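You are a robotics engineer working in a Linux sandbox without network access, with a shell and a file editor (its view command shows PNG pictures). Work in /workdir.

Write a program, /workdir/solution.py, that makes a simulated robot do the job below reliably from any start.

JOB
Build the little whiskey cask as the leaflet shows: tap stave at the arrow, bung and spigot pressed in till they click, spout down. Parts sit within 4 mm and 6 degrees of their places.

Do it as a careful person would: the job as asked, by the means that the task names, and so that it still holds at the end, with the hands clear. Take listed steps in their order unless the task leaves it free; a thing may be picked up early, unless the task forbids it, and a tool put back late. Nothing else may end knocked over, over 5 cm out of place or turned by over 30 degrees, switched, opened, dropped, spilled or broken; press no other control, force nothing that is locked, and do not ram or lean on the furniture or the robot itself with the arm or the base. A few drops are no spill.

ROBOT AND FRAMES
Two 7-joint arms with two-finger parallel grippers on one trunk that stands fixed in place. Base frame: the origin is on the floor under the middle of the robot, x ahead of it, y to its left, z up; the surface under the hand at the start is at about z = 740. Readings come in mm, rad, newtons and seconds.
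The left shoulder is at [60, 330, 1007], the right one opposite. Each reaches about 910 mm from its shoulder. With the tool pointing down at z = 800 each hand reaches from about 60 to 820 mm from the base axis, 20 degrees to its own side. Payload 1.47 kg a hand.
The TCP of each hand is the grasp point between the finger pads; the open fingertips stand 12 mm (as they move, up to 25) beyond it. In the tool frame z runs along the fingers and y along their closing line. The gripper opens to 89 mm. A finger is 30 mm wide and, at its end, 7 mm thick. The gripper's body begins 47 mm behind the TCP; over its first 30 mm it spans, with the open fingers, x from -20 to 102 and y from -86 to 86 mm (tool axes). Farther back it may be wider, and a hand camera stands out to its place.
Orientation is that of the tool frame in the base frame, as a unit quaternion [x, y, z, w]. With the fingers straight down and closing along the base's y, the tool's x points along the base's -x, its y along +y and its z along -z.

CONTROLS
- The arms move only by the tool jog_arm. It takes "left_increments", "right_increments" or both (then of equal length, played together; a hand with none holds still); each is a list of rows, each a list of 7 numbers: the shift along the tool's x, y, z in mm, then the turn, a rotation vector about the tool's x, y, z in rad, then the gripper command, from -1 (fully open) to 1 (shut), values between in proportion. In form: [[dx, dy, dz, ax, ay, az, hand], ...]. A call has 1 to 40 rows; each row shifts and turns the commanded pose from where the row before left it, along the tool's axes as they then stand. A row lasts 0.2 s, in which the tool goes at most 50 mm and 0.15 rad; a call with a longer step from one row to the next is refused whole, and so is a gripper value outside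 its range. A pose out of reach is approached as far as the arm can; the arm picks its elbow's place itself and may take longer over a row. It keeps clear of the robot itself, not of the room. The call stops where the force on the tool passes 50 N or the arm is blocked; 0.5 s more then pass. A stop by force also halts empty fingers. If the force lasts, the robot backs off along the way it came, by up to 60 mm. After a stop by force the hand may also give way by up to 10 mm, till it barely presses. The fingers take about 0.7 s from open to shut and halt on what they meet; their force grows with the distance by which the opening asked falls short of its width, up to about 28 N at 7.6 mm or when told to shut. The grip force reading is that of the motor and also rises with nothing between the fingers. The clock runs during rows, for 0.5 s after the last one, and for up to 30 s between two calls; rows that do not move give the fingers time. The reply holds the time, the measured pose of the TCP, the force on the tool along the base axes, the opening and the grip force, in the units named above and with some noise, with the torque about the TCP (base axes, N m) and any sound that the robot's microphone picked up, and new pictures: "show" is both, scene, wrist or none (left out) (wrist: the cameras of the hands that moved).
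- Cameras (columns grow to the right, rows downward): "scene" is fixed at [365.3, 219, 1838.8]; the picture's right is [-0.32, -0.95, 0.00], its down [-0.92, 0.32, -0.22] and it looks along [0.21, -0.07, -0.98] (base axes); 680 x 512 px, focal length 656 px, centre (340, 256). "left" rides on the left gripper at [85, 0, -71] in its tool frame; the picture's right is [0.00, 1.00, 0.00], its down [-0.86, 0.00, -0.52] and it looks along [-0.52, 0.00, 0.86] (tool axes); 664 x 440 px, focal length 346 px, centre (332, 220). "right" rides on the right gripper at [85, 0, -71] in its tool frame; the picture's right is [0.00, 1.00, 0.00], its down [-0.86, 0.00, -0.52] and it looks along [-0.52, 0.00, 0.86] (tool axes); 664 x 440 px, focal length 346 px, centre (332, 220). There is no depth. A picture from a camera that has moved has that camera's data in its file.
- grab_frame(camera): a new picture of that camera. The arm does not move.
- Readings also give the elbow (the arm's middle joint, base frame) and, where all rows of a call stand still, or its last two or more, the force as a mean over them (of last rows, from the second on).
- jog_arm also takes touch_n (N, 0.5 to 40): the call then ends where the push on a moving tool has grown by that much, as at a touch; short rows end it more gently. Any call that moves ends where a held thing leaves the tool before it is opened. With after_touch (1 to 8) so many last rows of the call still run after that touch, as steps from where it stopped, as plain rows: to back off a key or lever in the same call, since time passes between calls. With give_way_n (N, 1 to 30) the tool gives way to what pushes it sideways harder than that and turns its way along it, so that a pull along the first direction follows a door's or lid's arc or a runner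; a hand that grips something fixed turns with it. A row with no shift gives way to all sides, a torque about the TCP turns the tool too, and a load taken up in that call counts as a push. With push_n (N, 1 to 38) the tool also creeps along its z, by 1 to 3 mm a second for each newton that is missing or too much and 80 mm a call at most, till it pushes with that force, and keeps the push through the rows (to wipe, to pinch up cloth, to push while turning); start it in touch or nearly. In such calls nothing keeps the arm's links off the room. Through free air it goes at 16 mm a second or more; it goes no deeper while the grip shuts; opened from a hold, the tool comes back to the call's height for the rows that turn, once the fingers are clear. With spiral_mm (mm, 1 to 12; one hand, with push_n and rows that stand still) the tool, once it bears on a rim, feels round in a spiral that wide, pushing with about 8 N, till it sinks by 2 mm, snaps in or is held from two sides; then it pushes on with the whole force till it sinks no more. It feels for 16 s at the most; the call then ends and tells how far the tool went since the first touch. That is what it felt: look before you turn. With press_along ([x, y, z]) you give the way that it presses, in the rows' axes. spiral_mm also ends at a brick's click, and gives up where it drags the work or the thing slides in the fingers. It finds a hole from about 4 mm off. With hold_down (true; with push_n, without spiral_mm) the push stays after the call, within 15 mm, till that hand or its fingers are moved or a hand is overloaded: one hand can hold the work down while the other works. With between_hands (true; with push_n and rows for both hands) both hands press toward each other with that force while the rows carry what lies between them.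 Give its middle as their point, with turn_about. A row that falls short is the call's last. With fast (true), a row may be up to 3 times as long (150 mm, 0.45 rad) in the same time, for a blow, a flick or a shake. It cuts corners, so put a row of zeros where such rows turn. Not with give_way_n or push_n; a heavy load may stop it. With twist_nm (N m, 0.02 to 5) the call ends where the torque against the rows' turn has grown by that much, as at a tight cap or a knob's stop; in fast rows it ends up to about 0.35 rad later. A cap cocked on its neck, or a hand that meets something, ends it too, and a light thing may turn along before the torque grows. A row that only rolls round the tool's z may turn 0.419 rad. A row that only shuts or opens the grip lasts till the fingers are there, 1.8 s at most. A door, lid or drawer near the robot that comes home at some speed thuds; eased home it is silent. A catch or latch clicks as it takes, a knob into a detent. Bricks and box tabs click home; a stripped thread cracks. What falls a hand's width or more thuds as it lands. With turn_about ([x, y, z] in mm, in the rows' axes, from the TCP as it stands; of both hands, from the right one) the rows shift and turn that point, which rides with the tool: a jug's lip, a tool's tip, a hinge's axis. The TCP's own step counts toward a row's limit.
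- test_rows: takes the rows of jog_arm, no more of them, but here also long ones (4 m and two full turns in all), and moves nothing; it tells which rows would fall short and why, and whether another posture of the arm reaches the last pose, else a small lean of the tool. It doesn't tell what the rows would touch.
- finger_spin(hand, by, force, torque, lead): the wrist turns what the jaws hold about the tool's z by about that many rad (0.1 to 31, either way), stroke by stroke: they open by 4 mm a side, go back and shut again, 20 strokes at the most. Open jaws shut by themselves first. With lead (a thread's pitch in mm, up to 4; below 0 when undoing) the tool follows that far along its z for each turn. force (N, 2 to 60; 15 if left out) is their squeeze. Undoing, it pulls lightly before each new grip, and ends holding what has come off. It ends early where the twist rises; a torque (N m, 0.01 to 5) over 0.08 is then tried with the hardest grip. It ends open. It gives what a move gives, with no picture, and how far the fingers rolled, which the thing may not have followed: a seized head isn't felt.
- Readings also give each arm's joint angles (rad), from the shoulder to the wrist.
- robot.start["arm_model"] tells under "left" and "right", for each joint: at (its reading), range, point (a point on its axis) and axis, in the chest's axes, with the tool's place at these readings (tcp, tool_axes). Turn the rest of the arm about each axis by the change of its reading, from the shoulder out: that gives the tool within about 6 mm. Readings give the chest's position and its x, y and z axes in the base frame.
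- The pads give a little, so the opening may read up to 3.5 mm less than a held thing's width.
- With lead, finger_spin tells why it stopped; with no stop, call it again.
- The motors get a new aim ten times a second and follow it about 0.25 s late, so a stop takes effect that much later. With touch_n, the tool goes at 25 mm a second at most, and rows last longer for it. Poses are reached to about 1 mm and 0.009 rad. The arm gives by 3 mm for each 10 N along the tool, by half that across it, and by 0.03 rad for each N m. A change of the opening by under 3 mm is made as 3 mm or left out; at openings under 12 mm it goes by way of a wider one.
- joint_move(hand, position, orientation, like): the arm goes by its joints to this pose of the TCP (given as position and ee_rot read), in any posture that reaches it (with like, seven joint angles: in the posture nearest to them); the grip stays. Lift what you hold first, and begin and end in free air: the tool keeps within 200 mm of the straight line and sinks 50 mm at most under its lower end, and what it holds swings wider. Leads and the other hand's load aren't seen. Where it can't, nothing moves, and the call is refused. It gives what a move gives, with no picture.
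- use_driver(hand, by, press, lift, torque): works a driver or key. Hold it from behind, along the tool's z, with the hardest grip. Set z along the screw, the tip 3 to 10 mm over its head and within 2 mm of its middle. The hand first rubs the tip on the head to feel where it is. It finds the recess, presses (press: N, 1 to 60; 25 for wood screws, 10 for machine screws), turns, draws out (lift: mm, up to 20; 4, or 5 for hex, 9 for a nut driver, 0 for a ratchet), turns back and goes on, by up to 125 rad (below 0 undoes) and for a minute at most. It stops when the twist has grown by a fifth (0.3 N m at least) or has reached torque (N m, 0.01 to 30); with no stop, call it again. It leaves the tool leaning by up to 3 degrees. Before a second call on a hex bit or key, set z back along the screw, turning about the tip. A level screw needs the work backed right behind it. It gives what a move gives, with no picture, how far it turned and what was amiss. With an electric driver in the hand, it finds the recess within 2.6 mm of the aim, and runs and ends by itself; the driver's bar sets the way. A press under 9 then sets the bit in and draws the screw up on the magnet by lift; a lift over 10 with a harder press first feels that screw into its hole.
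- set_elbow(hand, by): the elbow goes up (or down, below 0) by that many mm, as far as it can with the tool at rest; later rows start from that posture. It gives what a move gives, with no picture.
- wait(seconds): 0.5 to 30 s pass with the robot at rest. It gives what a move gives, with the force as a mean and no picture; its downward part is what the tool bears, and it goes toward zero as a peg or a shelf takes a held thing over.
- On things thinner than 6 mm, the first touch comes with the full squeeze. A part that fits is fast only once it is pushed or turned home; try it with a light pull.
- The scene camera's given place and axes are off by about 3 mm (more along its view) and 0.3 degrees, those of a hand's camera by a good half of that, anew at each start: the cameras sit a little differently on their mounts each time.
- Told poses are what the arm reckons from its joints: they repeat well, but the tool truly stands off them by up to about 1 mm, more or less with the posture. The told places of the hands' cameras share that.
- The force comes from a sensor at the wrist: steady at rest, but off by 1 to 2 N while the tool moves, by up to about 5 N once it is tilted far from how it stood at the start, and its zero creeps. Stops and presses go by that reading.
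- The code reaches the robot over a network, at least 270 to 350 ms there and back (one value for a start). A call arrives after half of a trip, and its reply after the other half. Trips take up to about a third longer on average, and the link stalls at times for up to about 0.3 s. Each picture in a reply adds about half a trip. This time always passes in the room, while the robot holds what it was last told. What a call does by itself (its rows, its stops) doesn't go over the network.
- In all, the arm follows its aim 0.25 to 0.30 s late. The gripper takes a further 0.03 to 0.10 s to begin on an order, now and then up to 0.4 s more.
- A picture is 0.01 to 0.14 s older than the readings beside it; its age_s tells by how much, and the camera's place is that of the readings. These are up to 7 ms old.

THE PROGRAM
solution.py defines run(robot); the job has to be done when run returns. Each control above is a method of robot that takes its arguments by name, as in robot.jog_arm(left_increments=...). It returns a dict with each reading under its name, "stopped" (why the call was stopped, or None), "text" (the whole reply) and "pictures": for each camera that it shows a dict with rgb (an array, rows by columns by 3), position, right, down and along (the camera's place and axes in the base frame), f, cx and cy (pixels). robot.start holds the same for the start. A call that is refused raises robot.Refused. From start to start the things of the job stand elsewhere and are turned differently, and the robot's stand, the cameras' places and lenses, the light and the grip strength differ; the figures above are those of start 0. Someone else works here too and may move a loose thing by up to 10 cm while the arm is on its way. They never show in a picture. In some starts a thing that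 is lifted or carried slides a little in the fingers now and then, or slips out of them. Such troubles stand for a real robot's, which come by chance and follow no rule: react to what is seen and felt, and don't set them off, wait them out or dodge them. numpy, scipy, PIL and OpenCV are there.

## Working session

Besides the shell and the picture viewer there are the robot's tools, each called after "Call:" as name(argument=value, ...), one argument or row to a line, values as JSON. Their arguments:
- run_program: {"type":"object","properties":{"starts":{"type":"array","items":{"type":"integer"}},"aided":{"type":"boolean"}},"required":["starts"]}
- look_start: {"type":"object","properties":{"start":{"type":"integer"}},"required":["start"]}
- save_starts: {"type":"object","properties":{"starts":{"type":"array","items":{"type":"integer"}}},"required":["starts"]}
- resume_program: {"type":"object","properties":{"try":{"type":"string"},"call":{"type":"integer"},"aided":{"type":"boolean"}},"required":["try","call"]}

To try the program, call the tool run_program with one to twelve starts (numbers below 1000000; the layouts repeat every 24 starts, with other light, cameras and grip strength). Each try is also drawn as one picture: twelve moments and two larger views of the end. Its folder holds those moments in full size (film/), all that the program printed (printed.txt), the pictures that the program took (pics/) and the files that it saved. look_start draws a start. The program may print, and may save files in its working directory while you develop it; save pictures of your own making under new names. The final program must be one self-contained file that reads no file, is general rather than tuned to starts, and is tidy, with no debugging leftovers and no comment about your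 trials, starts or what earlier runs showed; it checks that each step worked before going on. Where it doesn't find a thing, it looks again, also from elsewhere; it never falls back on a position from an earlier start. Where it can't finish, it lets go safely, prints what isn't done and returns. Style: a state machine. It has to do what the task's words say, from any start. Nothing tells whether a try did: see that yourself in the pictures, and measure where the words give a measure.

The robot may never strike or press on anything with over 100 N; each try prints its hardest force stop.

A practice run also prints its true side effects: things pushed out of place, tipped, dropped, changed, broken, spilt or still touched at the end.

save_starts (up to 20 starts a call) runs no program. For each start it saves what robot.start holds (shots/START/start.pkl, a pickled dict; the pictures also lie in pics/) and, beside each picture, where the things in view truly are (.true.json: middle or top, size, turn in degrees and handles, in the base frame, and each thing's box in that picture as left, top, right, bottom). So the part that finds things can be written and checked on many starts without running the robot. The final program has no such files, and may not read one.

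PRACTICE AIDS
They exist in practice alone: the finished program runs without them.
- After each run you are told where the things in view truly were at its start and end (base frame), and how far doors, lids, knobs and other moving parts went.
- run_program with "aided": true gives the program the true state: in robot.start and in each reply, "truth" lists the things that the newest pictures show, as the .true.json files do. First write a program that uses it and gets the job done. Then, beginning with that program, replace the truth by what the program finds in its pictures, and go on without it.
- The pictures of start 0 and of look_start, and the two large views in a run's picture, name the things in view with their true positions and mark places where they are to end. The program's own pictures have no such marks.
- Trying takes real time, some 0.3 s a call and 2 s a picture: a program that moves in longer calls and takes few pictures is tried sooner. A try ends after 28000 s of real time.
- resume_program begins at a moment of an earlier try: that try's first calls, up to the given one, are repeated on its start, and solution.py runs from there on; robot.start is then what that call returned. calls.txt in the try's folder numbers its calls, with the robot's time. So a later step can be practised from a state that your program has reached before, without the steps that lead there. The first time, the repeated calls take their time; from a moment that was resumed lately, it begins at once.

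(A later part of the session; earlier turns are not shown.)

```bash
cd /workdir && cat src/30_find.py src/40_arm.py
```

```text
# ---------------------------------------------------------------- finding things

ANY = (-9, 9)
OAK = ((0.055, 0.5), (-0.08, 9), ANY)
PALE_OAK = ((0.035, 0.25), (-0.1, 0.25), ANY)
GREY = ((-9, -0.06), (-9, -0.15), (-9, 1.6))
UMBER = ((-0.11, 0.14), (-9, -0.07), (-9, 1.6))
PAPER = ((-9, -0.04), (-9, -0.1), (0.6, 9))
IRON = ((-9, 0.08), (-9, 0.15), (-9, 0.75))
COPPER = ((0.15, 9), (0.03, 9), ANY)
BRASS = ((-0.1, 0.3), (0.22, 9), ANY)
BOSS_BRASS = ((-0.1, 0.3), (0.4, 9), ANY)
WALNUT = ((0.04, 0.4), (-9, -0.02), ANY)


class Kind:
    """What a thing looks like: its shape, a rough outline for searching, and points of its core with their colour.

    rests are the poses in which it stands on the bench; a loose thing may also lie any other way.
    """

    def __init__(self, name, shape, rough, colour, core, rests=(SAME,), flips=(SAME,), loose=True, cell=4.0):
        self.name, self.shape, self.rough, self.colour = name, shape, rough, colour
        self.core, self.rests, self.flips = np.array(core, np.float32), np.array(rests), flips
        self.loose, self.cell = loose, cell
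        self.slack = FREE if loose else FLAT
        self.box = np.array([shape.corners.min(0), shape.corners.max(0)])
        self.size = norm(self.box[1] - self.box[0])

    def skin(self):
        """Points all over the surface, closely enough spaced to keep a finger clear of it."""
        return surface_points(self.shape.quads, 2.0 if self.size < 400 else 7.0)

    def tree(self):
        return cKDTree(self.skin)


class Thing:
    """A thing of a kind at a pose, with the share of its edges that the pictures bore out."""

    def __init__(self, kind, t, score=0.0):
        self.kind, self.pose, self.score = kind, t, score

    @property
    def middle(self):
        return apply(self.pose, self.kind.box.mean(0))

    @property
    def quads(self):
        return self.kind.shape.placed(self.pose)

    @property
    def core(self):
        return apply(self.pose, self.kind.core)

    @property
    def skin(self):
        return apply(self.pose, self.kind.skin)

    @property
    def tilt(self):
        return np.arccos(np.clip(self.pose[2, 2], -1, 1))


def surface_points(quads, spacing):
    points = []
    for a, b, c, d in quads:
        u, v = grid(*(np.linspace(0, 1, int(length / spacing) + 2)
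                      for length in (max(norm(b - a), norm(c - d)), max(norm(d - a), norm(c - b))))).T[..., None]
        points.append((a + (b - a) * u) * (1 - v) + (d + (c - d) * u) * v)
    return thinned(np.concatenate(points), spacing / 2)


def thinned(points, cell):
    return points[np.unique(np.floor(points / cell).astype(np.int64) @ (1, 4099, 4099 ** 2), return_index=True)[1]]


def quads_of(things):
    return np.concatenate([np.zeros((0, 4, 3))] + [thing.quads for thing in things])


def hoop_kind(name, radius, colour):
    return Kind(name, Shape(hoop_rings(radius), spacing=7), Shape(hoop_rings(radius, 16), spacing=25), colour,
                ring(radius - 1.2, 6.3, 12), cell=3.0)


def stave_kind(name, shape):
    return Kind(name, shape, Shape(block((-20.5, 20.5), (-7.5, 3.5), (-62.5, 62.5)), spacing=18), OAK,
                grid((-13, 13), [-2], (-54, 54, 0, -27, 27)),
                rests=[pose(8.5 * Z, about(0, np.pi / 2)), pose(6 * Z, about(0, -np.pi / 2)), pose(65 * Z)],
                flips=(SAME, turn(1, np.pi), pose(-4 * Y) @ turn(2, np.pi), pose(-4 * Y) @ turn(0, np.pi)))


KINDS = {kind.name: kind for kind in (
    Kind("stand", STAND, Shape(block((-69, 94), (-69, 69), (10, 11)), lathe([(45.9, 41), (45.9, 41.6)], 8), spacing=16), GREY,
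         np.r_[grid((-60, 60, 84), (-58, 58), [11]), ring(55, 38, 6)], loose=False, cell=6.0),
    Kind("rack", RACK, Shape(block((-100, 100), (-106, 106), (5, 6)),
                             *(block((x - 11, x + 11), (y - 26, y + 26), (20, 21)) for x, y in SOCKETS), spacing=30), UMBER,
         grid((-88, 88, -40, 40), (-94, 94, -30, 30), [6]), flips=[turn(2, k * np.pi / 2) for k in range(4)], loose=False, cell=6.0),
    Kind("holder", HOLDER, Shape(block((-29.5, 29.5), (-49.5, 49.5), (4, 5)), lathe([(8.5, 21), (8.5, 22)], 8) - 28 * Y, spacing=10),
         UMBER, grid((-23, 23), (-43, 43, 0), [5]), flips=(SAME, turn(2, np.pi)), loose=False),
    Kind("leaflet", LEAFLET, LEAFLET, PAPER,
         [(-96 + 0.581 * (z - 4), y, z) for z in (9, 70, 130) for y in (-204, 204, 0)], loose=False, cell=6.0),
    stave_kind("oak stave", STAVE),
    stave_kind("tap stave", TAP_STAVE),
    hoop_kind("iron hoop", 60.5, IRON),
    hoop_kind("copper hoop", 57.8, COPPER),
    hoop_kind("brass hoop", 55.2, BRASS),
    Kind("head", HEAD, Shape(lathe([(52.4, 9), (52.4, 14), (15.9, 14), (15.9, 28.3), (8, 28.3), (8, 25)], 12), spacing=27), PALE_OAK,
         np.r_[ring(43, 12, 8), ring(12, 25, 3)]),
    Kind("bung", BUNG, Shape(lathe([(7.4, -13.5), (7.4, 0), (11.7, 0), (11.7, 14)], 8), spacing=7), WALNUT,
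         np.r_[ring(8, 4, 3), ring(-8, 10, 3)],
         rests=[pose(11.7 * Z, about(0, np.pi / 2)), pose(15 * Z, about(0, np.pi)), pose(22 * Z)],
         flips=(SAME, turn(0, np.pi), pose(14 * Z) @ turn(0, np.pi)), cell=2.5),
    Kind("spigot", SPIGOT, Shape(block((-27, 0), (-7.3, 7.3), (-7.2, 7.2)), block((0, 17), (-3.6, 3.6), (-3.6, 3.6)),
                                 block((-26, -5), (-2.7, 2.7), (14, 21)), spacing=7), BRASS,
         [(-22, 0, 0), (12, 0, 0), (-5, 4, -2), (-5, -4, -2), (-20, 4, -2), (-20, -4, -2)],
         rests=[pose(35 * Z), pose(7.8 * Z, about(0, np.pi / 2)), pose(7.8 * Z, about(0, -np.pi / 2))],
         flips=[turn(0, k * np.pi / 2) for k in range(4)], cell=2.5),
)}


class Hull:
    """The cells of a box that have the kind's colour in all views that show them."""

    def __init__(self, kind, views, low, high, known=()):
        self.low, self.cell = np.asarray(low, np.float32), kind.cell
        self.count = np.ceil((np.asarray(high) - low) / self.cell).astype(int) + 1
        index = np.indices(self.count, np.int16).reshape(3, -1).T
        doubt, seen = np.zeros((2, len(index)), np.float32)
        for v in views:
            misfit = cv2.erode(v.misfit(kind.colour), np.ones((3, 3), np.uint8))
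            values = sample(cv2.merge([misfit, v.open]), v.project(self.low + index * np.float32(self.cell)))
            keep = doubt + values[:, 0] < 2.5
            index, doubt, seen = index[keep], (doubt + values[:, 0])[keep], (seen + values[:, 1])[keep]
        self.values = np.zeros(self.count, np.float32)
        worth = np.exp(-doubt * 3 / np.clip(seen, 1, 4)) * (seen > min(2, len(views)) - 0.5)
        self.values[tuple(index.T)] = worth
        self.points = self.low + index[worth > 0.6] * np.float32(self.cell)
        self.explain(kind, views, known)

    def explain(self, kind, views, known):
        """Keeps as points only the cells whose colour the known things don't account for in two views."""
        bare = np.zeros(len(self.points))
        cover = quads_of([thing for thing in known if thing.kind.name not in ("rack", "holder")])
        for v in views:
            own = (v.misfit(kind.colour) < 0.3) & (v.open > 0) & ~v.mask(cover, 3)
            bare += sample(own.astype(np.float32), v.project(self.points))
        self.points = self.points[bare > min(2, len(views)) - 0.5]

    def solid_points(self):
        """The points that lie in a lump of some size."""
        near = cKDTree(self.points).query_ball_point(self.points, 3 * self.cell, return_length=True)
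        return self.points[near > 60].astype(float)

    def at(self, points):
        index = np.round((points - self.low) / self.cell).astype(int)
        within = ((index >= 0) & (index < self.count)).all(-1)
        return self.values[tuple(np.clip(index, 0, self.count - 1).T)] * within


def seed_poses(kind, hull, random, count):
    """Random poses whose cores lie in the hull."""
    rests = kind.rests[random.integers(len(kind.rests), size=count)]
    r = about(2, random.uniform(-np.pi, np.pi, count)) @ rests[:, :3, :3]
    free = random.random(count) < 0.7 * kind.loose
    r[free] = Rotation.from_rotvec(random.normal(size=(free.sum(), 3)) * random.choice([0.15, 0.5, 1.5], (free.sum(), 1))
                                   ).as_matrix() @ r[free]
    r = r.astype(np.float32)
    p = hull.points[random.integers(len(hull.points), size=count)] + random.uniform(-0.5, 0.5, (count, 3)) * kind.cell
    p -= np.einsum("nij,nj->ni", r, kind.core[random.integers(len(kind.core), size=count)])
    p[~free, 2] = TABLE + rests[~free, 2, 3]
    lack = np.zeros(count)
    for k, point in enumerate(kind.core):
        lack += 1 - hull.at(p + r @ point)
        keep = lack < 0.7 + (0.2 if kind.loose else 0.55) * k
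        p, r, lack = p[keep], r[keep], lack[keep]
    return p.astype(np.float32), r, -lack


def merit(kind, p, r, views):
    """How well each of many poses matches the views, by rough outline and colour."""
    rough = kind.rough
    level = np.sum(rough.normals * rough.points, axis=2)[:, None]
    turned = r.transpose(0, 2, 1)
    points = p[:, None] + rough.points.astype(np.float32) @ turned
    ahead = points + rough.tangents.astype(np.float32) @ turned
    core = p[:, None] + kind.core @ turned
    edge, shown, misfit, seen = np.zeros((4, len(p)))
    for v in views:
        values = sample(cv2.merge([v.misfit(kind.colour), v.open]), v.project(core)).sum(1)
        misfit += values[:, 0]
        seen += values[:, 1]
        k = np.flatnonzero(values[:, 1] > 1)
        facing = np.einsum("nj,nji->ni", v.eye - p[k], r[k]) @ rough.normals.transpose(0, 2, 1) > level
        i, j = np.nonzero((facing[0] != facing[1]) & rough.convex)
        uv = v.project(points[k[i], j])
        along = v.project(ahead[k[i], j]) - uv
        weights = rough.weights[j] * sample(v.open, uv) * norm(along)
        uv[:, 1] += v.size[1] * (np.round(bearing(along) * 8 / np.pi) % 8)
        edge += np.bincount(k[i], weights * sample(v.nearness, uv) / 255, len(p))
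        shown += np.bincount(k[i], weights, len(p))
    sunk = np.maximum(0, TABLE - 3 - points[..., 2].min(1))
    return edge / (shown + 10) - 0.8 * (misfit + 1) / (seen + 1) - 0.03 * sunk


def best_apart(p, scores, cell, each, most):
    """The indices of the best scores, with at most so many in each cell of space."""
    order = np.argsort(-scores)
    keys = np.floor(p[order] / cell).astype(np.int64) @ (1, 4099, 4099 ** 2)
    by_cell = np.argsort(keys, kind="stable")
    rank = np.empty(len(p), int)
    rank[by_cell] = np.arange(len(p)) - np.searchsorted(keys[by_cell], keys[by_cell])
    return order[rank < each][:most]


def likely_poses(kind, views, hull, random, most):
    """The poses that a random search and some hill climbing leave over, best first."""
    count = int(np.clip(len(hull.points) * 100, 6e4, 5e5))
    p, r, scores = seed_poses(kind, hull, random, count)
    if not len(p):
        return []
    k = best_apart(p, scores, kind.size / 10, 40, 8000)
    p, r, scores = p[k], r[k], merit(kind, p[k], r[k], views)
    freedom = np.array([1, 1, 1, 1, 1, 1] if kind.loose else [1, 1, 0, 0, 0, 1])
    for reach, kept in zip((4, 4, 3, 3, 2, 2, 1.5, 1.5, 1, 1), (300, 200, 150, 120, 100, 80, 70, 60, 60, 60)):
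        k = best_apart(p, scores, kind.size / 8, 4, kept)
        p, r, scores = p[k], r[k], scores[k]
        steps = random.normal(size=(len(p), 14, 6)) * freedom * (random.random((len(p), 14, 6)) < 0.5)
        steps *= reach * min(1, kind.size / 70) * np.r_[1, 1, 1, [3 / kind.size] * 3]
        steps[:, 0] = 0
        p = (p[:, None] + steps[..., :3]).reshape(-1, 3).astype(np.float32)
        r = (Rotation.from_rotvec(steps[..., 3:].reshape(-1, 3)).as_matrix() @ np.repeat(r, 14, 0)).astype(np.float32)
        scores = merit(kind, p, r, views)
        k = scores.reshape(-1, 14).argmax(1) + 14 * np.arange(len(p) // 14)
        p, r, scores = p[k], r[k], scores[k]
    poses = []
    for k in np.argsort(-scores):
        t = pose(p[k], Rotation.from_matrix(r[k]).as_matrix())
        if len(poses) < most and all(gap(kind, t, other) > kind.size / 15 for other in poses):
            poses.append(t)
    return poses


def gap(kind, a, b):
    """How far the kind's core at one pose is from its core at another, whichever way round."""
    return norm(apply(a, kind.core)[:, None] - apply(b, kind.core)).min(1).mean()


def tint_share(thing, views, screens):
    """The share of the thing's core that shows its colour where nothing hides it."""
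    misfit = seen = 0.0
    for v in views:
        uv = v.project(thing.core[~v.hidden(thing.core, screens)])
        misfit += sample(v.misfit(thing.kind.colour), uv).sum()
        seen += sample(v.open, uv).sum()
    return 1 - (misfit + 0.5) / (seen + 0.5)


def refined(kind, t, views, screens, slack=None, axes=np.eye(3)):
    """The thing at the pose that a fit from t reaches; its score counts edges and colour."""
    views = [v for v in views if v.inside(v.project(apply(t, kind.core))).any()]
    fitted, share, total = fit(kind.shape, t, views, slack or kind.slack, screens=screens, axes=axes)
    thing = Thing(kind, fitted)
    if apply(fitted, kind.shape.corners)[:, 2].min() > TABLE - 5:
        thing.score = share * total / (total + 15) * min(1, 1.15 * tint_share(thing, views, screens))
    return thing


def settled(kind, t, views, screens):
    """The best fit near t, whichever way round; a weak one is tried again from poses around it."""
    best = max((refined(kind, t @ flip, views, screens) for flip in kind.flips), key=lambda thing: thing.score)
    random = np.random.default_rng(0)
    for k in range(12 * kind.loose):
        if best.score > 0.66:
            break
        jolt = nudged(SAME, random.normal(size=6) * (1.5, 1.5, 1.5, 0.03, 0.03, 0.2))
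        thing = refined(kind, best.pose @ kind.flips[k % len(kind.flips)] @ jolt, views, screens)
        if thing.score > best.score:
            best = thing
    return best


def overlap(a, b):
    """Whether two things would take up the same room."""
    return (norm(a.core[:, None] - b.core).min(1) < 9).sum() > 2 or norm(a.middle - b.middle) < 9


def find(kind, views, low, high, known=(), most=1, least=0.5):
    """Up to so many things of the kind in a box of space, besides the known things."""
    random = np.random.default_rng(len(known) + len(views))
    hull = Hull(kind, views, low, high, known)
    found, misses = [], 0
    while len(found) < most and misses < 3 and len(hull.points) > 3:
        others = list(known) + found
        tried = [refined(kind, t, views, quads_of(others)) for t in likely_poses(kind, views, hull, random, 6 + 2 * (most - len(found)))]
        before = len(found)
        tried.sort(key=lambda thing: -thing.score)
        for thing in tried:
            others = list(known) + found
            if len(found) == most or thing.score < 0.75 * max(least, tried[0].score):
                break
            if not any(overlap(thing, other) for other in others if other.kind.loose):
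                thing = settled(kind, thing.pose, views, quads_of(others))
                if thing.score > least and not any(overlap(thing, other) for other in others if other.kind.loose):
                    found.append(thing)
        misses += len(found) == before
        hull.explain(kind, views, list(known) + found)
    return found


# ---------------------------------------------------------------- the arm's geometry

UPPER_ARM, FOREARM, WRIST = np.array([[52.5, 0, 293], [-77.5, 0, 342.5], [-76, 0, 246.8]])
LOWEST = np.array([-3.054, -2.024, -3.054, 0.4, -3.054, -1.658, -3.054])
HIGHEST = np.array([3.054, 2.059, 3.054, 3.159, 3.054, 3.106, 3.054])
HALF_TURN = about(2, np.pi)
CAMERA = pose((85, 0, -71), frame((-0.5175, 0, 0.8557), Y))
WIDE = 89.0


class Chain:
    """Forward and inverse kinematics of one arm, in the joint readings' own signs."""

    def __init__(self, side, reading):
        self.signs = np.array([-1, 1, -1, 1, -1, 1, -1]) if side == "left" else np.ones(7)
        self.shoulder = np.array(reading["chest position"], float) + (60, 330 if side == "left" else -330, 0)

    def links(self, q):
        """The seven joints' frames and the places of elbow, wrist and TCP."""
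        q = np.asarray(q) * self.signs
        frames = list(itertools.accumulate((about(2 - k % 2, q[..., k]) for k in range(7)), np.matmul))
        elbow = self.shoulder + frames[2] @ UPPER_ARM
        wrist = elbow + frames[3] @ FOREARM
        return frames, elbow, wrist, wrist + frames[5] @ WRIST

    def tool(self, q):
        frames, _, _, tcp = self.links(q)
        return pose(tcp, frames[6] @ HALF_TURN)

    def balls(self, q):
        """Centres and radii of balls that cover the arm from the elbow to the back of the gripper."""
        frames, elbow, wrist, tcp = self.links(q)
        bend = elbow + frames[3] @ (FOREARM * (1, 0, 0.3))
        flange = tcp - 165 * frames[5][..., 2]
        knuckle = tcp - 255 * frames[5][..., 2]
        centres = [self.shoulder + (elbow - self.shoulder) * 0.7, elbow, (elbow + bend) / 2, knuckle, (knuckle + flange) / 2, flange]
        centres += [bend + (wrist - bend) * k / 4 for k in range(5)]
        return np.stack(centres, axis=-2), np.array([75, 80, 75, 56, 50, 48, 68, 64, 68, 74, 72.0])

    def follow(self, q, t):
        """The posture that the least motion from q gives for a nearby tool pose, or None."""
        for _ in range(6):
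            frames, elbow, wrist, tcp = self.links(q)
            miss = offset(pose(tcp, frames[6] @ HALF_TURN), t) * (1, 1, 1, 300, 300, 300)
            if norm(miss) < 0.5:
                return q if self.leeway(q) > 0.06 else None
            axes = np.array([f[:, 2 - k % 2] for k, f in enumerate(frames)]) * self.signs[:, None]
            slope = np.c_[np.cross(axes, tcp - np.array([self.shoulder] * 3 + [elbow, wrist, wrist, tcp])), 300 * axes]
            q = q + slope @ np.linalg.solve(slope.T @ slope + 25 * np.eye(6), miss)
        return None

    def leeway(self, q):
        return np.minimum(q - LOWEST, HIGHEST - q).min(-1)

    def postures(self, t):
        """The postures that put the tool at t, the handiest first, and how awkward each is."""
        roll = np.linspace(-2.95, 2.95, 150)
        hand = t[:3, :3] @ HALF_TURN @ about(2, -roll)
        reach = t[:3, 3] - self.shoulder - hand @ WRIST
        upper, fore = norm(UPPER_ARM), norm(FOREARM)
        cosine = (norm(reach) ** 2 - upper ** 2 - fore ** 2) / (2 * upper * fore)
        k = np.abs(cosine) < 1
        roll, hand, way, bend = roll[k], hand[k], unit(reach[k]), 0.3998 + np.arccos(cosine[k])
        local = unit(about(1, -bend) @ UPPER_ARM + FOREARM)
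        pivot = hand[:, :, 1]
        side = way - pivot * np.sum(way * pivot, axis=1, keepdims=True)
        along = local[:, 2:] / (norm(side)[:, None] + 1e-9)
        found = []
        for branch in (1, -1):
            z = along * unit(side) + branch * np.sqrt(np.clip(1 - along ** 2, 0, 1)) * np.cross(pivot, unit(side))
            x = (way - local[:, 2:] * z) / local[:, :1]
            lower = np.stack([x, np.cross(z, x), z], axis=-1)
            top, end = lower @ about(1, -bend), lower.transpose(0, 2, 1) @ hand
            for s in (1, -1):
                found.append(np.stack([np.arctan2(s * top[:, 1, 2], s * top[:, 0, 2]), s * np.arccos(np.clip(top[:, 2, 2], -1, 1)),
                                       np.arctan2(s * top[:, 2, 1], -s * top[:, 2, 0]), bend, np.arctan2(-end[:, 0, 1], end[:, 1, 1]),
                                       np.arctan2(-end[:, 2, 0], end[:, 2, 2]), roll], axis=1)[np.abs(along[:, 0]) < 1])
        q = np.concatenate(found) * self.signs
        q = q[(self.leeway(q) > 0.12) & (np.abs(q[:, 0]) < 2.0) & (np.abs(q[:, 2]) < 2.0)]
        cost = self.awkwardness(q)
        order = np.argsort(cost)
        return q[order], cost[order]

    def awkwardness(self, q):
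        """Twisted arms, low elbows, joints near their ends and a nearly straight wrist all count."""
        elbow = self.links(q)[1]
        return (0.3 * q[..., 2] ** 2 + 0.3 * q[..., 4] ** 2 + np.clip(1200 - elbow[..., 2], 0, None) / 150
                + 8 * np.clip(0.4 - self.leeway(q), 0, None) + 3 * np.clip(0.45 - np.abs(q[..., 5]), 0, None)
                + 0.1 * np.abs(q[..., 6]))


def fingertip(width):
    """How far the fingertips stand beyond the TCP."""
    return np.sqrt(57 ** 2 - (width / 2 - 8.3) ** 2) - 32


def both_sides(boxes):
    boxes = np.array(boxes, float)
    return np.concatenate([boxes, np.sort(boxes * np.array([1, -1, 1])[:, None], axis=2)]).transpose(0, 2, 1)


def finger_boxes(width, closed=None):
    """Low and high corners of boxes round the fingers, all the way from one opening to a smaller one."""
    closed = width if closed is None else closed
    inner, outer, tip, back = closed / 2, width / 2, fingertip(closed), fingertip(width)
    return both_sides([[(-16, 16), (inner, outer + 6.5), (back - 40, tip)],
                       [(-8, 8), (inner + 2, outer + 13), (back - 45, tip - 9)],
                       [(-12, 12), (inner + 1, outer + 18), (back - 57, tip - 37)]])


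def body_boxes(width):
    """The same for the fingers' links, the gripper's body and the camera."""
    tip, span = fingertip(width), 51.5 + 0.39 * width
    links = both_sides([[(-16, 16), (width / 2, (span + width / 2 + 18) / 2), (-90, tip - 52)],
                        [(-16, 16), (width / 2, span), (-95, -27 - 0.33 * width)]])
    return np.concatenate([links, np.array([[(-26, 26), (-51, 51), (-95, -47)], [(-38, 38), (-51, 51), (-155, -85)],
                                            [(-57, -30), (-18, 18), (-119, -79)], [(68, 112), (-17, 17), (-102, -62)],
                                            [(30, 85), (-10, 10), (-130, -80)]]).transpose(0, 2, 1)])


def box_quads(boxes):
    rings = np.array([block(*box.T) for box in boxes])
    ahead = np.roll(rings, -1, axis=2)
    sides = np.stack([rings[:, 0], ahead[:, 0], ahead[:, 1], rings[:, 1]], axis=2)
    return np.concatenate([sides.reshape(-1, 4, 3), rings[:, 1], rings[:, 0, ::-1]])


def box_distance(boxes, t, points):
    """The least distance of the points and of the bench's top from boxes in the frame t; below 0 inside."""
    middle, half = boxes.mean(1), (boxes[:, 1] - boxes[:, 0]) / 2
    least = (apply(t, middle)[:, 2] - half @ np.abs(t[2, :3])).min() - TABLE
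    if len(points):
        out = np.abs(apply(inv(t), points)[:, None] - middle) - half
        most = out.max(2)
        near = most < least
        least = np.min(norm(np.maximum(out[near], 0)) + np.minimum(most[near], 0), initial=least)
    return least


class Room:
    """Everything that a hand, its load and its arm have to keep clear of, as points and balls."""

    def __init__(self, points, balls):
        self.fine, self.coarse = cKDTree(points), cKDTree(thinned(points, 7.0))
        self.balls = balls

    def distance(self, boxes, t, tree, within):
        low, high = boxes[:, 0].min(0), boxes[:, 1].max(0)
        near = tree.query_ball_point(apply(t, (low + high) / 2), norm(high - low) / 2 + within)
        least = min(within, box_distance(boxes, t, tree.data[near]))
        centres, radii = self.balls
        out = np.maximum(0, np.abs(apply(inv(t), centres)[:, None] - boxes.mean(1)) - (boxes[:, 1] - boxes[:, 0]) / 2)
        return min(least, (norm(out).min(1) - radii).min())

    def fingers(self, t, width, closed=None, within=6.0):
        return self.distance(finger_boxes(width, closed), t, self.fine, within)

    def body(self, t, width, within=25.0):
        return self.distance(body_boxes(width), t, self.coarse, within) - 2

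    def arm(self, chain, q):
        centres, radii = chain.balls(q)
        least = np.minimum(self.coarse.query(centres, distance_upper_bound=130)[0], centres[..., 2] - TABLE)
        least = np.minimum(least, (norm(centres[..., None, :] - self.balls[0]) - self.balls[1]).min(-1))
        return (least - radii).min(-1)

    def load(self, t, held, within=25.0):
        return self.distance(held.kind.box[None], t @ held.pose, self.coarse, within) if held else within

    def sight(self, eye, target):
        """Whether nothing stands in the line of sight, short of the target itself."""
        ray = target + unit(eye - target) * np.arange(35, norm(eye - target), 6)[:, None]
        return (self.coarse.query(ray, distance_upper_bound=8)[0].min() > 7
                and (norm(ray[:, None] - self.balls[0]) > self.balls[1]).all())

    def whole(self, chain, q, width, held):
        """The clearance of arm, hand and load in a posture, up to 25 mm."""
        t = chain.tool(q)
        return min(self.arm(chain, q), self.body(t, width), self.load(t, held),
                   self.distance(finger_boxes(width), t, self.coarse, 25.0))


def line(a, b, stride=45.0, swing=0.14):
    """Poses in even steps on the straight way from a to b, without a."""
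    step = offset(a, b)
    count = int(np.ceil(max(norm(step[:3]) / stride, norm(step[3:]) / swing, 1e-6)))
    return [nudged(a, step * k / count) for k in range(1, count + 1)]


def backed(t, by):
    """The tool drawn back along its own axis."""
    return t @ pose(-by * Z)
```

```bash
cd /workdir && cat src/50_move.py src/60_grasp.py
```

```text
# ---------------------------------------------------------------- moving an arm

class Trouble(Exception):
    """A step didn't work out; the job goes on by looking again."""


class Arm:
    """One arm: its readings, its camera, what it holds, and its moves."""

    def __init__(self, robot, side, reading):
        self.robot, self.side, self.reading = robot, side, reading
        self.chain = Chain(side, reading)
        self.camera = inv(self.tool) @ camera_pose(reading["pictures"][side])
        self.mount = np.eye(4)  # the camera's true pose in its told frame
        self.post = None  # the same, trued up on the stand, for as long as the arm stays still to watch
        self.aim, self.landings = self.tool, 2  # the commanded pose, and how many free moves bear it out
        self.trail = []  # the poses that lead back into free air
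        self.opening = WIDE
        self.held = None  # a Thing with its pose in the tool's frame
        self.held_width = 0.0
        self.clicked = False
        self.other = None

    @property
    def tool(self):
        return pose(self.reading[self.side + "_position"], Rotation.from_quat(self.reading[self.side + "_ee_rot"]).as_matrix())

    @property
    def q(self):
        return np.array(self.reading[self.side + "_joint angles"], float)

    @property
    def width(self):
        return float(np.clip(self.reading[self.side + "_width"], 0, WIDE))

    @property
    def force(self):
        return np.array(self.reading[self.side + "_force"], float)

    @property
    def holds(self):
        return self.held is not None and self.width > 0.45 * self.held_width - 1

    @property
    def load(self):
        """What it holds, in the base frame."""
        return Thing(self.held.kind, self.tool @ self.held.pose, self.held.score)

    def boxes(self):
        return np.concatenate([finger_boxes(self.width), body_boxes(self.width)])

    def call(self, control, **arguments):
        try:
            reply = getattr(self.robot, control)(**arguments)
        except self.robot.Refused as refusal:
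            raise Trouble(f"{control} was refused: {refusal}")
        self.reading.update({name: value for name, value in reply.items() if name != "pictures"})
        self.clicked |= "click" in reply["text"]
        self.post = None
        return reply

    def check_hold(self):
        if self.held is not None and not self.holds:
            raise Trouble(f"the {self.held.kind.name} slipped out of the {self.side} hand")

    def snap(self):
        """A new view from the hand's camera, with both hands and the other arm screened off."""
        picture = self.robot.grab_frame(camera=self.side)["pictures"][self.side]
        tool = camera_pose(picture) @ inv(self.camera)
        self.reading[self.side + "_position"] = tool[:3, 3]
        self.reading[self.side + "_ee_rot"] = Rotation.from_matrix(tool[:3, :3]).as_quat()
        centres, radii = self.other.chain.balls(self.other.q)
        cubes = centres[:, None] + 0.8 * radii[:, None, None] * np.array([[-1], [1]])
        screens = [apply(self.tool, box_quads(self.boxes()[:11])), box_quads(cubes), apply(self.other.tool, box_quads(self.other.boxes()))]
        return View(picture, self.mount if self.post is None else self.post, screens)

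    def jog(self, poses, **options):
        """Plays the poses as rows; gives the reason of a stop, or None."""
        grip = float(np.clip(1 - 2 * self.opening / WIDE, -1, 1))
        for first in range(0, len(poses), 40):
            some = poses[first:first + 40]
            steps = [inv(a) @ b for a, b in zip([self.aim] + some, some)]
            rows = [[*step[:3, 3].tolist(), *Rotation.from_matrix(step[:3, :3]).as_rotvec().tolist(), grip] for step in steps]
            stopped = self.call("jog_arm", **{self.side + "_increments": rows}, **options)["stopped"]
            # Each move lands a little off at random, so the commanded pose is reckoned and only eased toward the reading.
            self.landings = 0 if stopped or "push_n" in options else self.landings + 1
            self.aim = nudged(some[-1], offset(some[-1], self.tool) * max(0.3, 1 / (self.landings + 1)))
            self.check_hold()
            if stopped:
                return stopped
        return None

    def move(self, goal, stride=40.0, exact=False):
        """Straight to the goal through free air."""
        self.trail.append(self.tool)
        stopped = self.jog(line(self.aim, goal, stride))
        for _ in range(2 * exact):
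            if not stopped and 0.9 < np.dot(apart(self.tool, goal), (1, 100)) < 15:
                stopped = self.jog([goal])
        if stopped or np.dot(apart(self.tool, goal), (1, 100)) > 15:
            self.aim = self.tool
            raise Trouble(f"the {self.side} hand didn't get there: {stopped or 'out of reach'}")

    def feel(self, goal, touch=5.0, stride=3.0):
        """Slowly toward the goal till something pushes back; gives how much of the way is left."""
        start = self.tool
        self.trail.append(start)
        self.jog(line(self.aim, goal, stride, 0.03), touch_n=touch)
        return float((goal - self.tool)[:3, 3] @ unit((goal - start)[:3, 3]))

    def press(self, way, force, poses):
        """Plays the poses while pushing along a direction with so many newtons."""
        self.jog(poses, push_n=force, press_along=(way @ self.aim[:3, :3]).tolist())

    def grip(self, opening):
        self.opening = float(np.clip(opening, 0, WIDE))
        self.jog([self.aim])

    def retreat(self):
        """Back the way it came, into free air."""
        way, self.trail = [self.aim] + self.trail[::-1], []
        self.jog([t for a, b in zip(way, way[1:]) for t in line(a, b, 12)])

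    def glides(self, room, goal):
        """The posture in which a straight move to the goal ends, if that move is clear."""
        q, path = self.q, [self.q]
        for t in line(self.tool, goal, 20, 0.1):
            q = self.chain.follow(q, t)
            if q is None or np.abs(q - path[-1]).max() > 0.25:
                return None
            path.append(q)
        return q if self.clear(room, path) else None

    def clear(self, room, path):
        """Whether a row of postures keeps its distance, which may be small only near its ends."""
        width = max(self.width, self.opening)
        first, last = (room.whole(self.chain, q, width, self.held) for q in (path[0], path[-1]))
        return all(room.whole(self.chain, path[k], width, self.held) > min(18, first - 1 + 3 * k, last - 1 + 3 * (len(path) - 1 - k))
                   for k in sorted(range(len(path)), key=lambda k: (k % 4, abs(2 * k - len(path)))))

    def sweep(self, a, b):
        """Postures on the joints' straight way from a to b."""
        count = int(np.abs(b - a) @ (700, 700, 450, 550, 300, 380, 130) / 45) + 3
        return np.linspace(a, b, count)

    def raised(self, q, by):
        t = self.chain.tool(q)
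        inward = unit((self.chain.shoulder - t[:3, 3]) * (1, 1, 0)) * 0.4 * by * (q[3] < 1.3)
        for step in line(t, shifted(t, by * Z + inward), 25):
            q = self.chain.follow(q, step) if q is not None else None
        return q

    def route(self, room, goal):
        """Postures to pass through on a clear way to the goal posture."""
        start, random = self.q, np.random.default_rng(0)
        ends = [[q for q in (end, self.raised(end, 70), self.raised(end, 150)) if q is not None] for end in (start, goal)]
        middle = (ends[0][-1] + ends[1][-1]) / 2
        vias = [middle * (1, 1, 0.5, 1, 0.5, 1, 1) - (0, lift, 0, 0, 0, 0, 0) + random.normal(size=7) * spread
                for lift, spread in [(0.25, 0), (0.5, 0), (0.8, 0)] + [(0.4, 0.35)] * 30]
        vias = [q for q in vias if self.chain.leeway(q) > 0.2]
        known = {}

        def passable(a, b):
            key = a.tobytes() + b.tobytes()
            if key not in known:
                known[key] = a is b or self.clear(room, self.sweep(a, b))
            return known[key]

        for via in [None] + vias:
            if via is not None and room.whole(self.chain, via, self.opening, self.held) < 20:
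                continue
            for a, b in itertools.product(*ends):
                way = [start, a] + ([] if via is None else [via]) + [b, goal]
                if all(passable(*leg) for leg in zip(way, way[1:])):
                    return [q for before, q in zip(way, way[1:]) if q is not before]
        raise Trouble(f"no clear way for the {self.side} arm")

    def swing(self, goal):
        """By the joints to a posture, in halves where the tool would stray far from the straight line."""
        path = self.chain.links(np.linspace(self.q, goal, 13))[3]
        if norm(path - np.linspace(path[0], path[-1], 13)).max() > 150 or path[:, 2].min() < path[[0, -1], 2].min() - 35:
            self.swing((self.q + goal) / 2)
        t = self.chain.tool(goal)
        stopped = self.call("joint_move", hand=self.side, position=t[:3, 3].tolist(),
                            orientation=Rotation.from_matrix(t[:3, :3]).as_quat().tolist(), like=goal.tolist())["stopped"]
        self.aim, self.landings = (self.tool, 0) if stopped else (nudged(t, offset(t, self.tool) / 2), 1)
        self.check_hold()
        if stopped:
            raise Trouble(f"the {self.side} arm was stopped: {stopped}")

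    def travel(self, room, goal):
        """To a posture, or one much like it, clear of the room."""
        t, self.trail = self.chain.tool(goal), []
        glide = self.glides(room, t) if apart(self.tool, t)[1] < 1.2 else None
        if glide is not None and np.abs(glide - goal).max() < 0.45:
            self.move(t)
            self.trail = []
            if np.abs(self.q - goal).max() < 0.7:
                return
        for q in self.route(room, goal):
            self.swing(q)

    def posture(self, room, t, onward=(), near=0.15):
        """The handiest clear posture for a tool pose from which the onward poses can be reached, and its cost."""
        if self.chain.slack(np.array([t, *onward])).min() < 1:
            return None, np.inf
        postures, costs = self.chain.postures(t)
        if not len(postures):
            return None, np.inf
        costs = costs + near * np.abs(postures - self.q).max(1)
        k = np.argsort(costs)[:60]
        gaps = room.arm(self.chain, postures[k])
        costs = costs[k] + np.clip(30 - gaps, 0, None) / 15 + 1e3 * (gaps < 8)
        for j in np.argsort(costs)[:9:4]:
            q = postures[k[j]] if costs[j] < 1e3 else None
            for a, b in zip([t, *onward], onward):
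                for step in line(a, b, 30):
                    q = self.chain.follow(q, step) if q is not None else None
                if q is not None and room.arm(self.chain, q) < 8:
                    q = None
            if q is not None:
                return postures[k[j]], costs[j]
        return None, np.inf

    def viewpoint(self, room, hiders, target, eyes):
        """The handiest clear posture that has the camera look at the target from one of the eyes (place, cost)."""
        best, least = None, np.inf
        for eye, extra in sorted(eyes, key=lambda option: option[1]):
            if extra < least and hiders.sight(eye, target):
                for roll in np.arange(12) * np.pi / 6:
                    t = pose(eye, frame(target - eye, np.cross(Z, target - eye) + 1e-3 * Y) @ about(2, roll)) @ inv(CAMERA)
                    q, cost = self.posture(room, t, near=0.5)
                    if cost + extra < least and room.whole(self.chain, q, self.opening, self.held) > 15:
                        best, least = q, cost + extra
        return best


# ---------------------------------------------------------------- choosing grasps

TIP_GAP = 1.2


class Grasp:
    """A way to hold a thing: the tool's pose in the thing's frame, the width it closes to, and what speaks against it."""

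    def __init__(self, t, width, cost=0.0, style=""):
        self.pose, self.width, self.cost, self.style = t, width, cost, style
        self.opening = self.posture = self.above = self.lift = self.after = None


def pinch(point, across, way, width, cost=0.0, style=""):
    """The two grasps that close along across and reach along way with their fingertips to the point."""
    for sign in (1, -1):
        t = pose(point, frame(way, np.cross(sign * np.asarray(across, float), way)))
        yield Grasp(backed(t, fingertip(width)), width, cost, style)


def bite(kind, grasp):
    """The grasp centred on what lies between its pads, with the poorness of that hold added to its cost; or None."""
    points, tip = apply(inv(grasp.pose), kind.skin), fingertip(grasp.width)
    points = points[(np.abs(points[:, 0]) < 15) & (np.abs(points[:, 1]) < grasp.width / 2 + 7)
                    & (points[:, 2] < tip - 1) & (points[:, 2] > tip - 39)]
    if len(points) < 10:
        return None
    low, high = points[:, 1].min(), points[:, 1].max()
    patches = [points[np.abs(points[:, 1] - side) < 0.4][:, ::2] for side in (low, high)]
    spread = min(norm(np.ptp(patch, axis=0)) for patch in patches)
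    depth = min(tip - patch[:, 1].min() for patch in patches)
    askew = norm(np.maximum(0, np.maximum(patches[0].min(0) - patches[1].max(0), patches[1].min(0) - patches[0].max(0))))
    if depth < 2.8 or askew > 2 or not -7 < high - low - grasp.width < 3:
        return None
    cost = grasp.cost + 6 / (spread + 2) + 0.2 * max(0, 7 - depth)
    return Grasp(grasp.pose @ pose(Y * (low + high) / 2), high - low, cost, grasp.style)


def fitted_in(thing, grasp, room):
    """The grasp drawn back as far as the fingers need, with the widest opening that has room; or None."""
    best = None
    for play in (16, 9, 5):
        g, opening = grasp.pose, min(WIDE, grasp.width + play)
        for _ in range(5):
            gap = room.fingers(thing.pose @ g, opening, grasp.width - 2)
            if gap > TIP_GAP - 0.1:
                break
            g = backed(g, max(TIP_GAP - gap, 1.5 * (gap < 0.5)))
        held = bite(thing.kind, Grasp(g, grasp.width, grasp.cost, grasp.style))
        if held is None:
            continue
        tool, held.opening = thing.pose @ held.pose, min(WIDE, held.width + play)
        beside = min(room.fingers(backed(tool, by), held.opening) for by in (3, 20, 45))
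        if room.fingers(tool, held.opening, held.width - 2) > 0.6 and beside > 0.8:
            held.cost += 2.5 / min(beside, 3.5) + 4 / play
            if best is None or held.cost < best.cost:
                best = held
            if beside > 3:
                break
    return best


def way_out(thing, room, tool):
    """The direction in which the thing lifts free of its neighbours, or None."""
    low, high = thing.kind.box + (2.0 if thing.kind.size < 100 else 4.0) * np.array([[1], [-1]])
    if "stave" in thing.kind.name:
        high[1] = 0.5
    near = apply(inv(thing.pose), room.fine.data[room.fine.query_ball_point(thing.middle, thing.kind.size / 2 + 40)])
    near = near[~((near > low) & (near < high)).all(1)]
    ways = [Z, -tool[:3, 2], thing.pose[:3, 2] * np.sign(thing.pose[2, 2])]
    for way in ways[::-1] if thing.tilt < 0.3 else ways:
        swept = near - np.arange(3, 40, 3)[:, None, None] * (way @ thing.pose[:3, :3])
        if way[2] > 0.4 and ((swept > low) & (swept < high)).all(2).any(0).sum() < 3:
            return way
    return None


def best_grasp(arm, thing, grasps, room, finish, ceiling=np.inf):
    """The cheapest grasp that the arm can take and finish the step with; finish gives (cost, what to do after)."""
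    tools = [thing.pose @ grasp.pose for grasp in grasps]
    queue = [(grasp.cost + 1.2, k, 0, grasp) for k, (grasp, tool) in enumerate(zip(grasps, tools)) if tool[2, 2] < -0.25]
    heapq.heapify(queue)
    while queue and queue[0][0] < ceiling:
        _, k, stage, grasp = heapq.heappop(queue)
        if stage == 0:
            reachable = len(arm.chain.postures(backed(tools[k], 3))[0]) and room.body(backed(tools[k], 12), grasp.width + 5) > 0
            grasp = fitted_in(thing, grasp, room) if reachable else None
            if grasp is None:
                continue
        elif stage == 1:
            tool = thing.pose @ grasp.pose
            gap = min(room.body(backed(tool, by), grasp.opening) for by in (0, 35, 70))
            own = box_distance(body_boxes(grasp.width), pose(2 * TABLE * Z), apply(pose(2 * TABLE * Z) @ inv(grasp.pose), thing.kind.skin[::5]))
            way = way_out(thing, room, tool) if gap > 1.5 and own > 2 else None
            if way is None:
                continue
            grasp.above = backed(tool, 75)
            grasp.lift = [shifted(tool, 25 * way)]
            inward = unit((arm.chain.shoulder - tool[:3, 3]) * (1, 1, 0)) * (norm(arm.chain.shoulder - tool[:3, 3]) > 720)
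            for rise in (50, 90, 130):
                grasp.lift[1:] = [shifted(grasp.lift[0], rise * (Z + 0.3 * inward))]
                if room.load(grasp.lift[1], Thing(thing.kind, inv(grasp.pose))) > 20:
                    break
            gap = min(gap, *(room.body(t, grasp.width) for t in line(tool, grasp.lift[1], 35)))
            grasp.posture, cost = arm.posture(room, grasp.above, [tool] + grasp.lift)
            if gap < 1.5 or grasp.posture is None:
                continue
            grasp.cost += cost + 4 / min(gap, 12) - 0.33
        elif stage == 2:
            cost, grasp.after = finish(grasp)
            grasp.cost += cost
        else:
            return grasp
        heapq.heappush(queue, (grasp.cost, k, stage + 1, grasp))
    return None


def propped_by(thing, others):
    """Whether the thing would stay as it is with only the bench and these others to rest on."""
    skin = thing.skin[::2]
    touching = skin[:, 2] < TABLE + 2.5
    for other in others:
        if norm(other.middle - thing.middle) < (other.kind.size + thing.kind.size) / 2:
            touching |= other.kind.tree.query(apply(inv(other.pose), skin), distance_upper_bound=2.8)[0] < 2.8
    toward = (skin[touching] - thing.middle)[:, :2] @ ring(1, 0, 12)[:, :2].T
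    return touching.any() and toward.max(0).min() > -1.5


def stave_grasps(offset=None):
    """Grasps by the edges, to stand a stave up; with an offset across it, grasps by the faces of its top, to set it in."""
    if offset is not None:
        return [g for depth in (27, 21) for g in pinch((offset, -2.7, 62.5 - depth), Y, -Z, 11.6, (27 - depth) / 8, "top")]
    grasps = []
    for lean in rad([90, 75, 60, 45, 30, 10]):
        for face, height in itertools.product((1, -1), (-28, -12, -4, 4, 14, 25, 36, 46)):
            way = face * np.sin(lean) * Y - np.cos(lean) * Z
            cost = 1.5 + abs(height) / 80 + 0.8 * np.sin(lean) ** 4
            grasps += pinch((0, 2, height) + way * (12 / max(np.sin(lean), 0.5)), X, way, 44.0 - height / 14, cost, "edges")
    for lean in rad([-80, -50, -25, 0, 25, 50, 80]):
        for height in (46, 16, -3):
            way = np.sin(lean) * X - np.cos(lean) * Z
            grasps += pinch((0, -2, height) + way * 10, Y, way, 15.0 - height / 14, 1.8, "faces")
    return grasps
```

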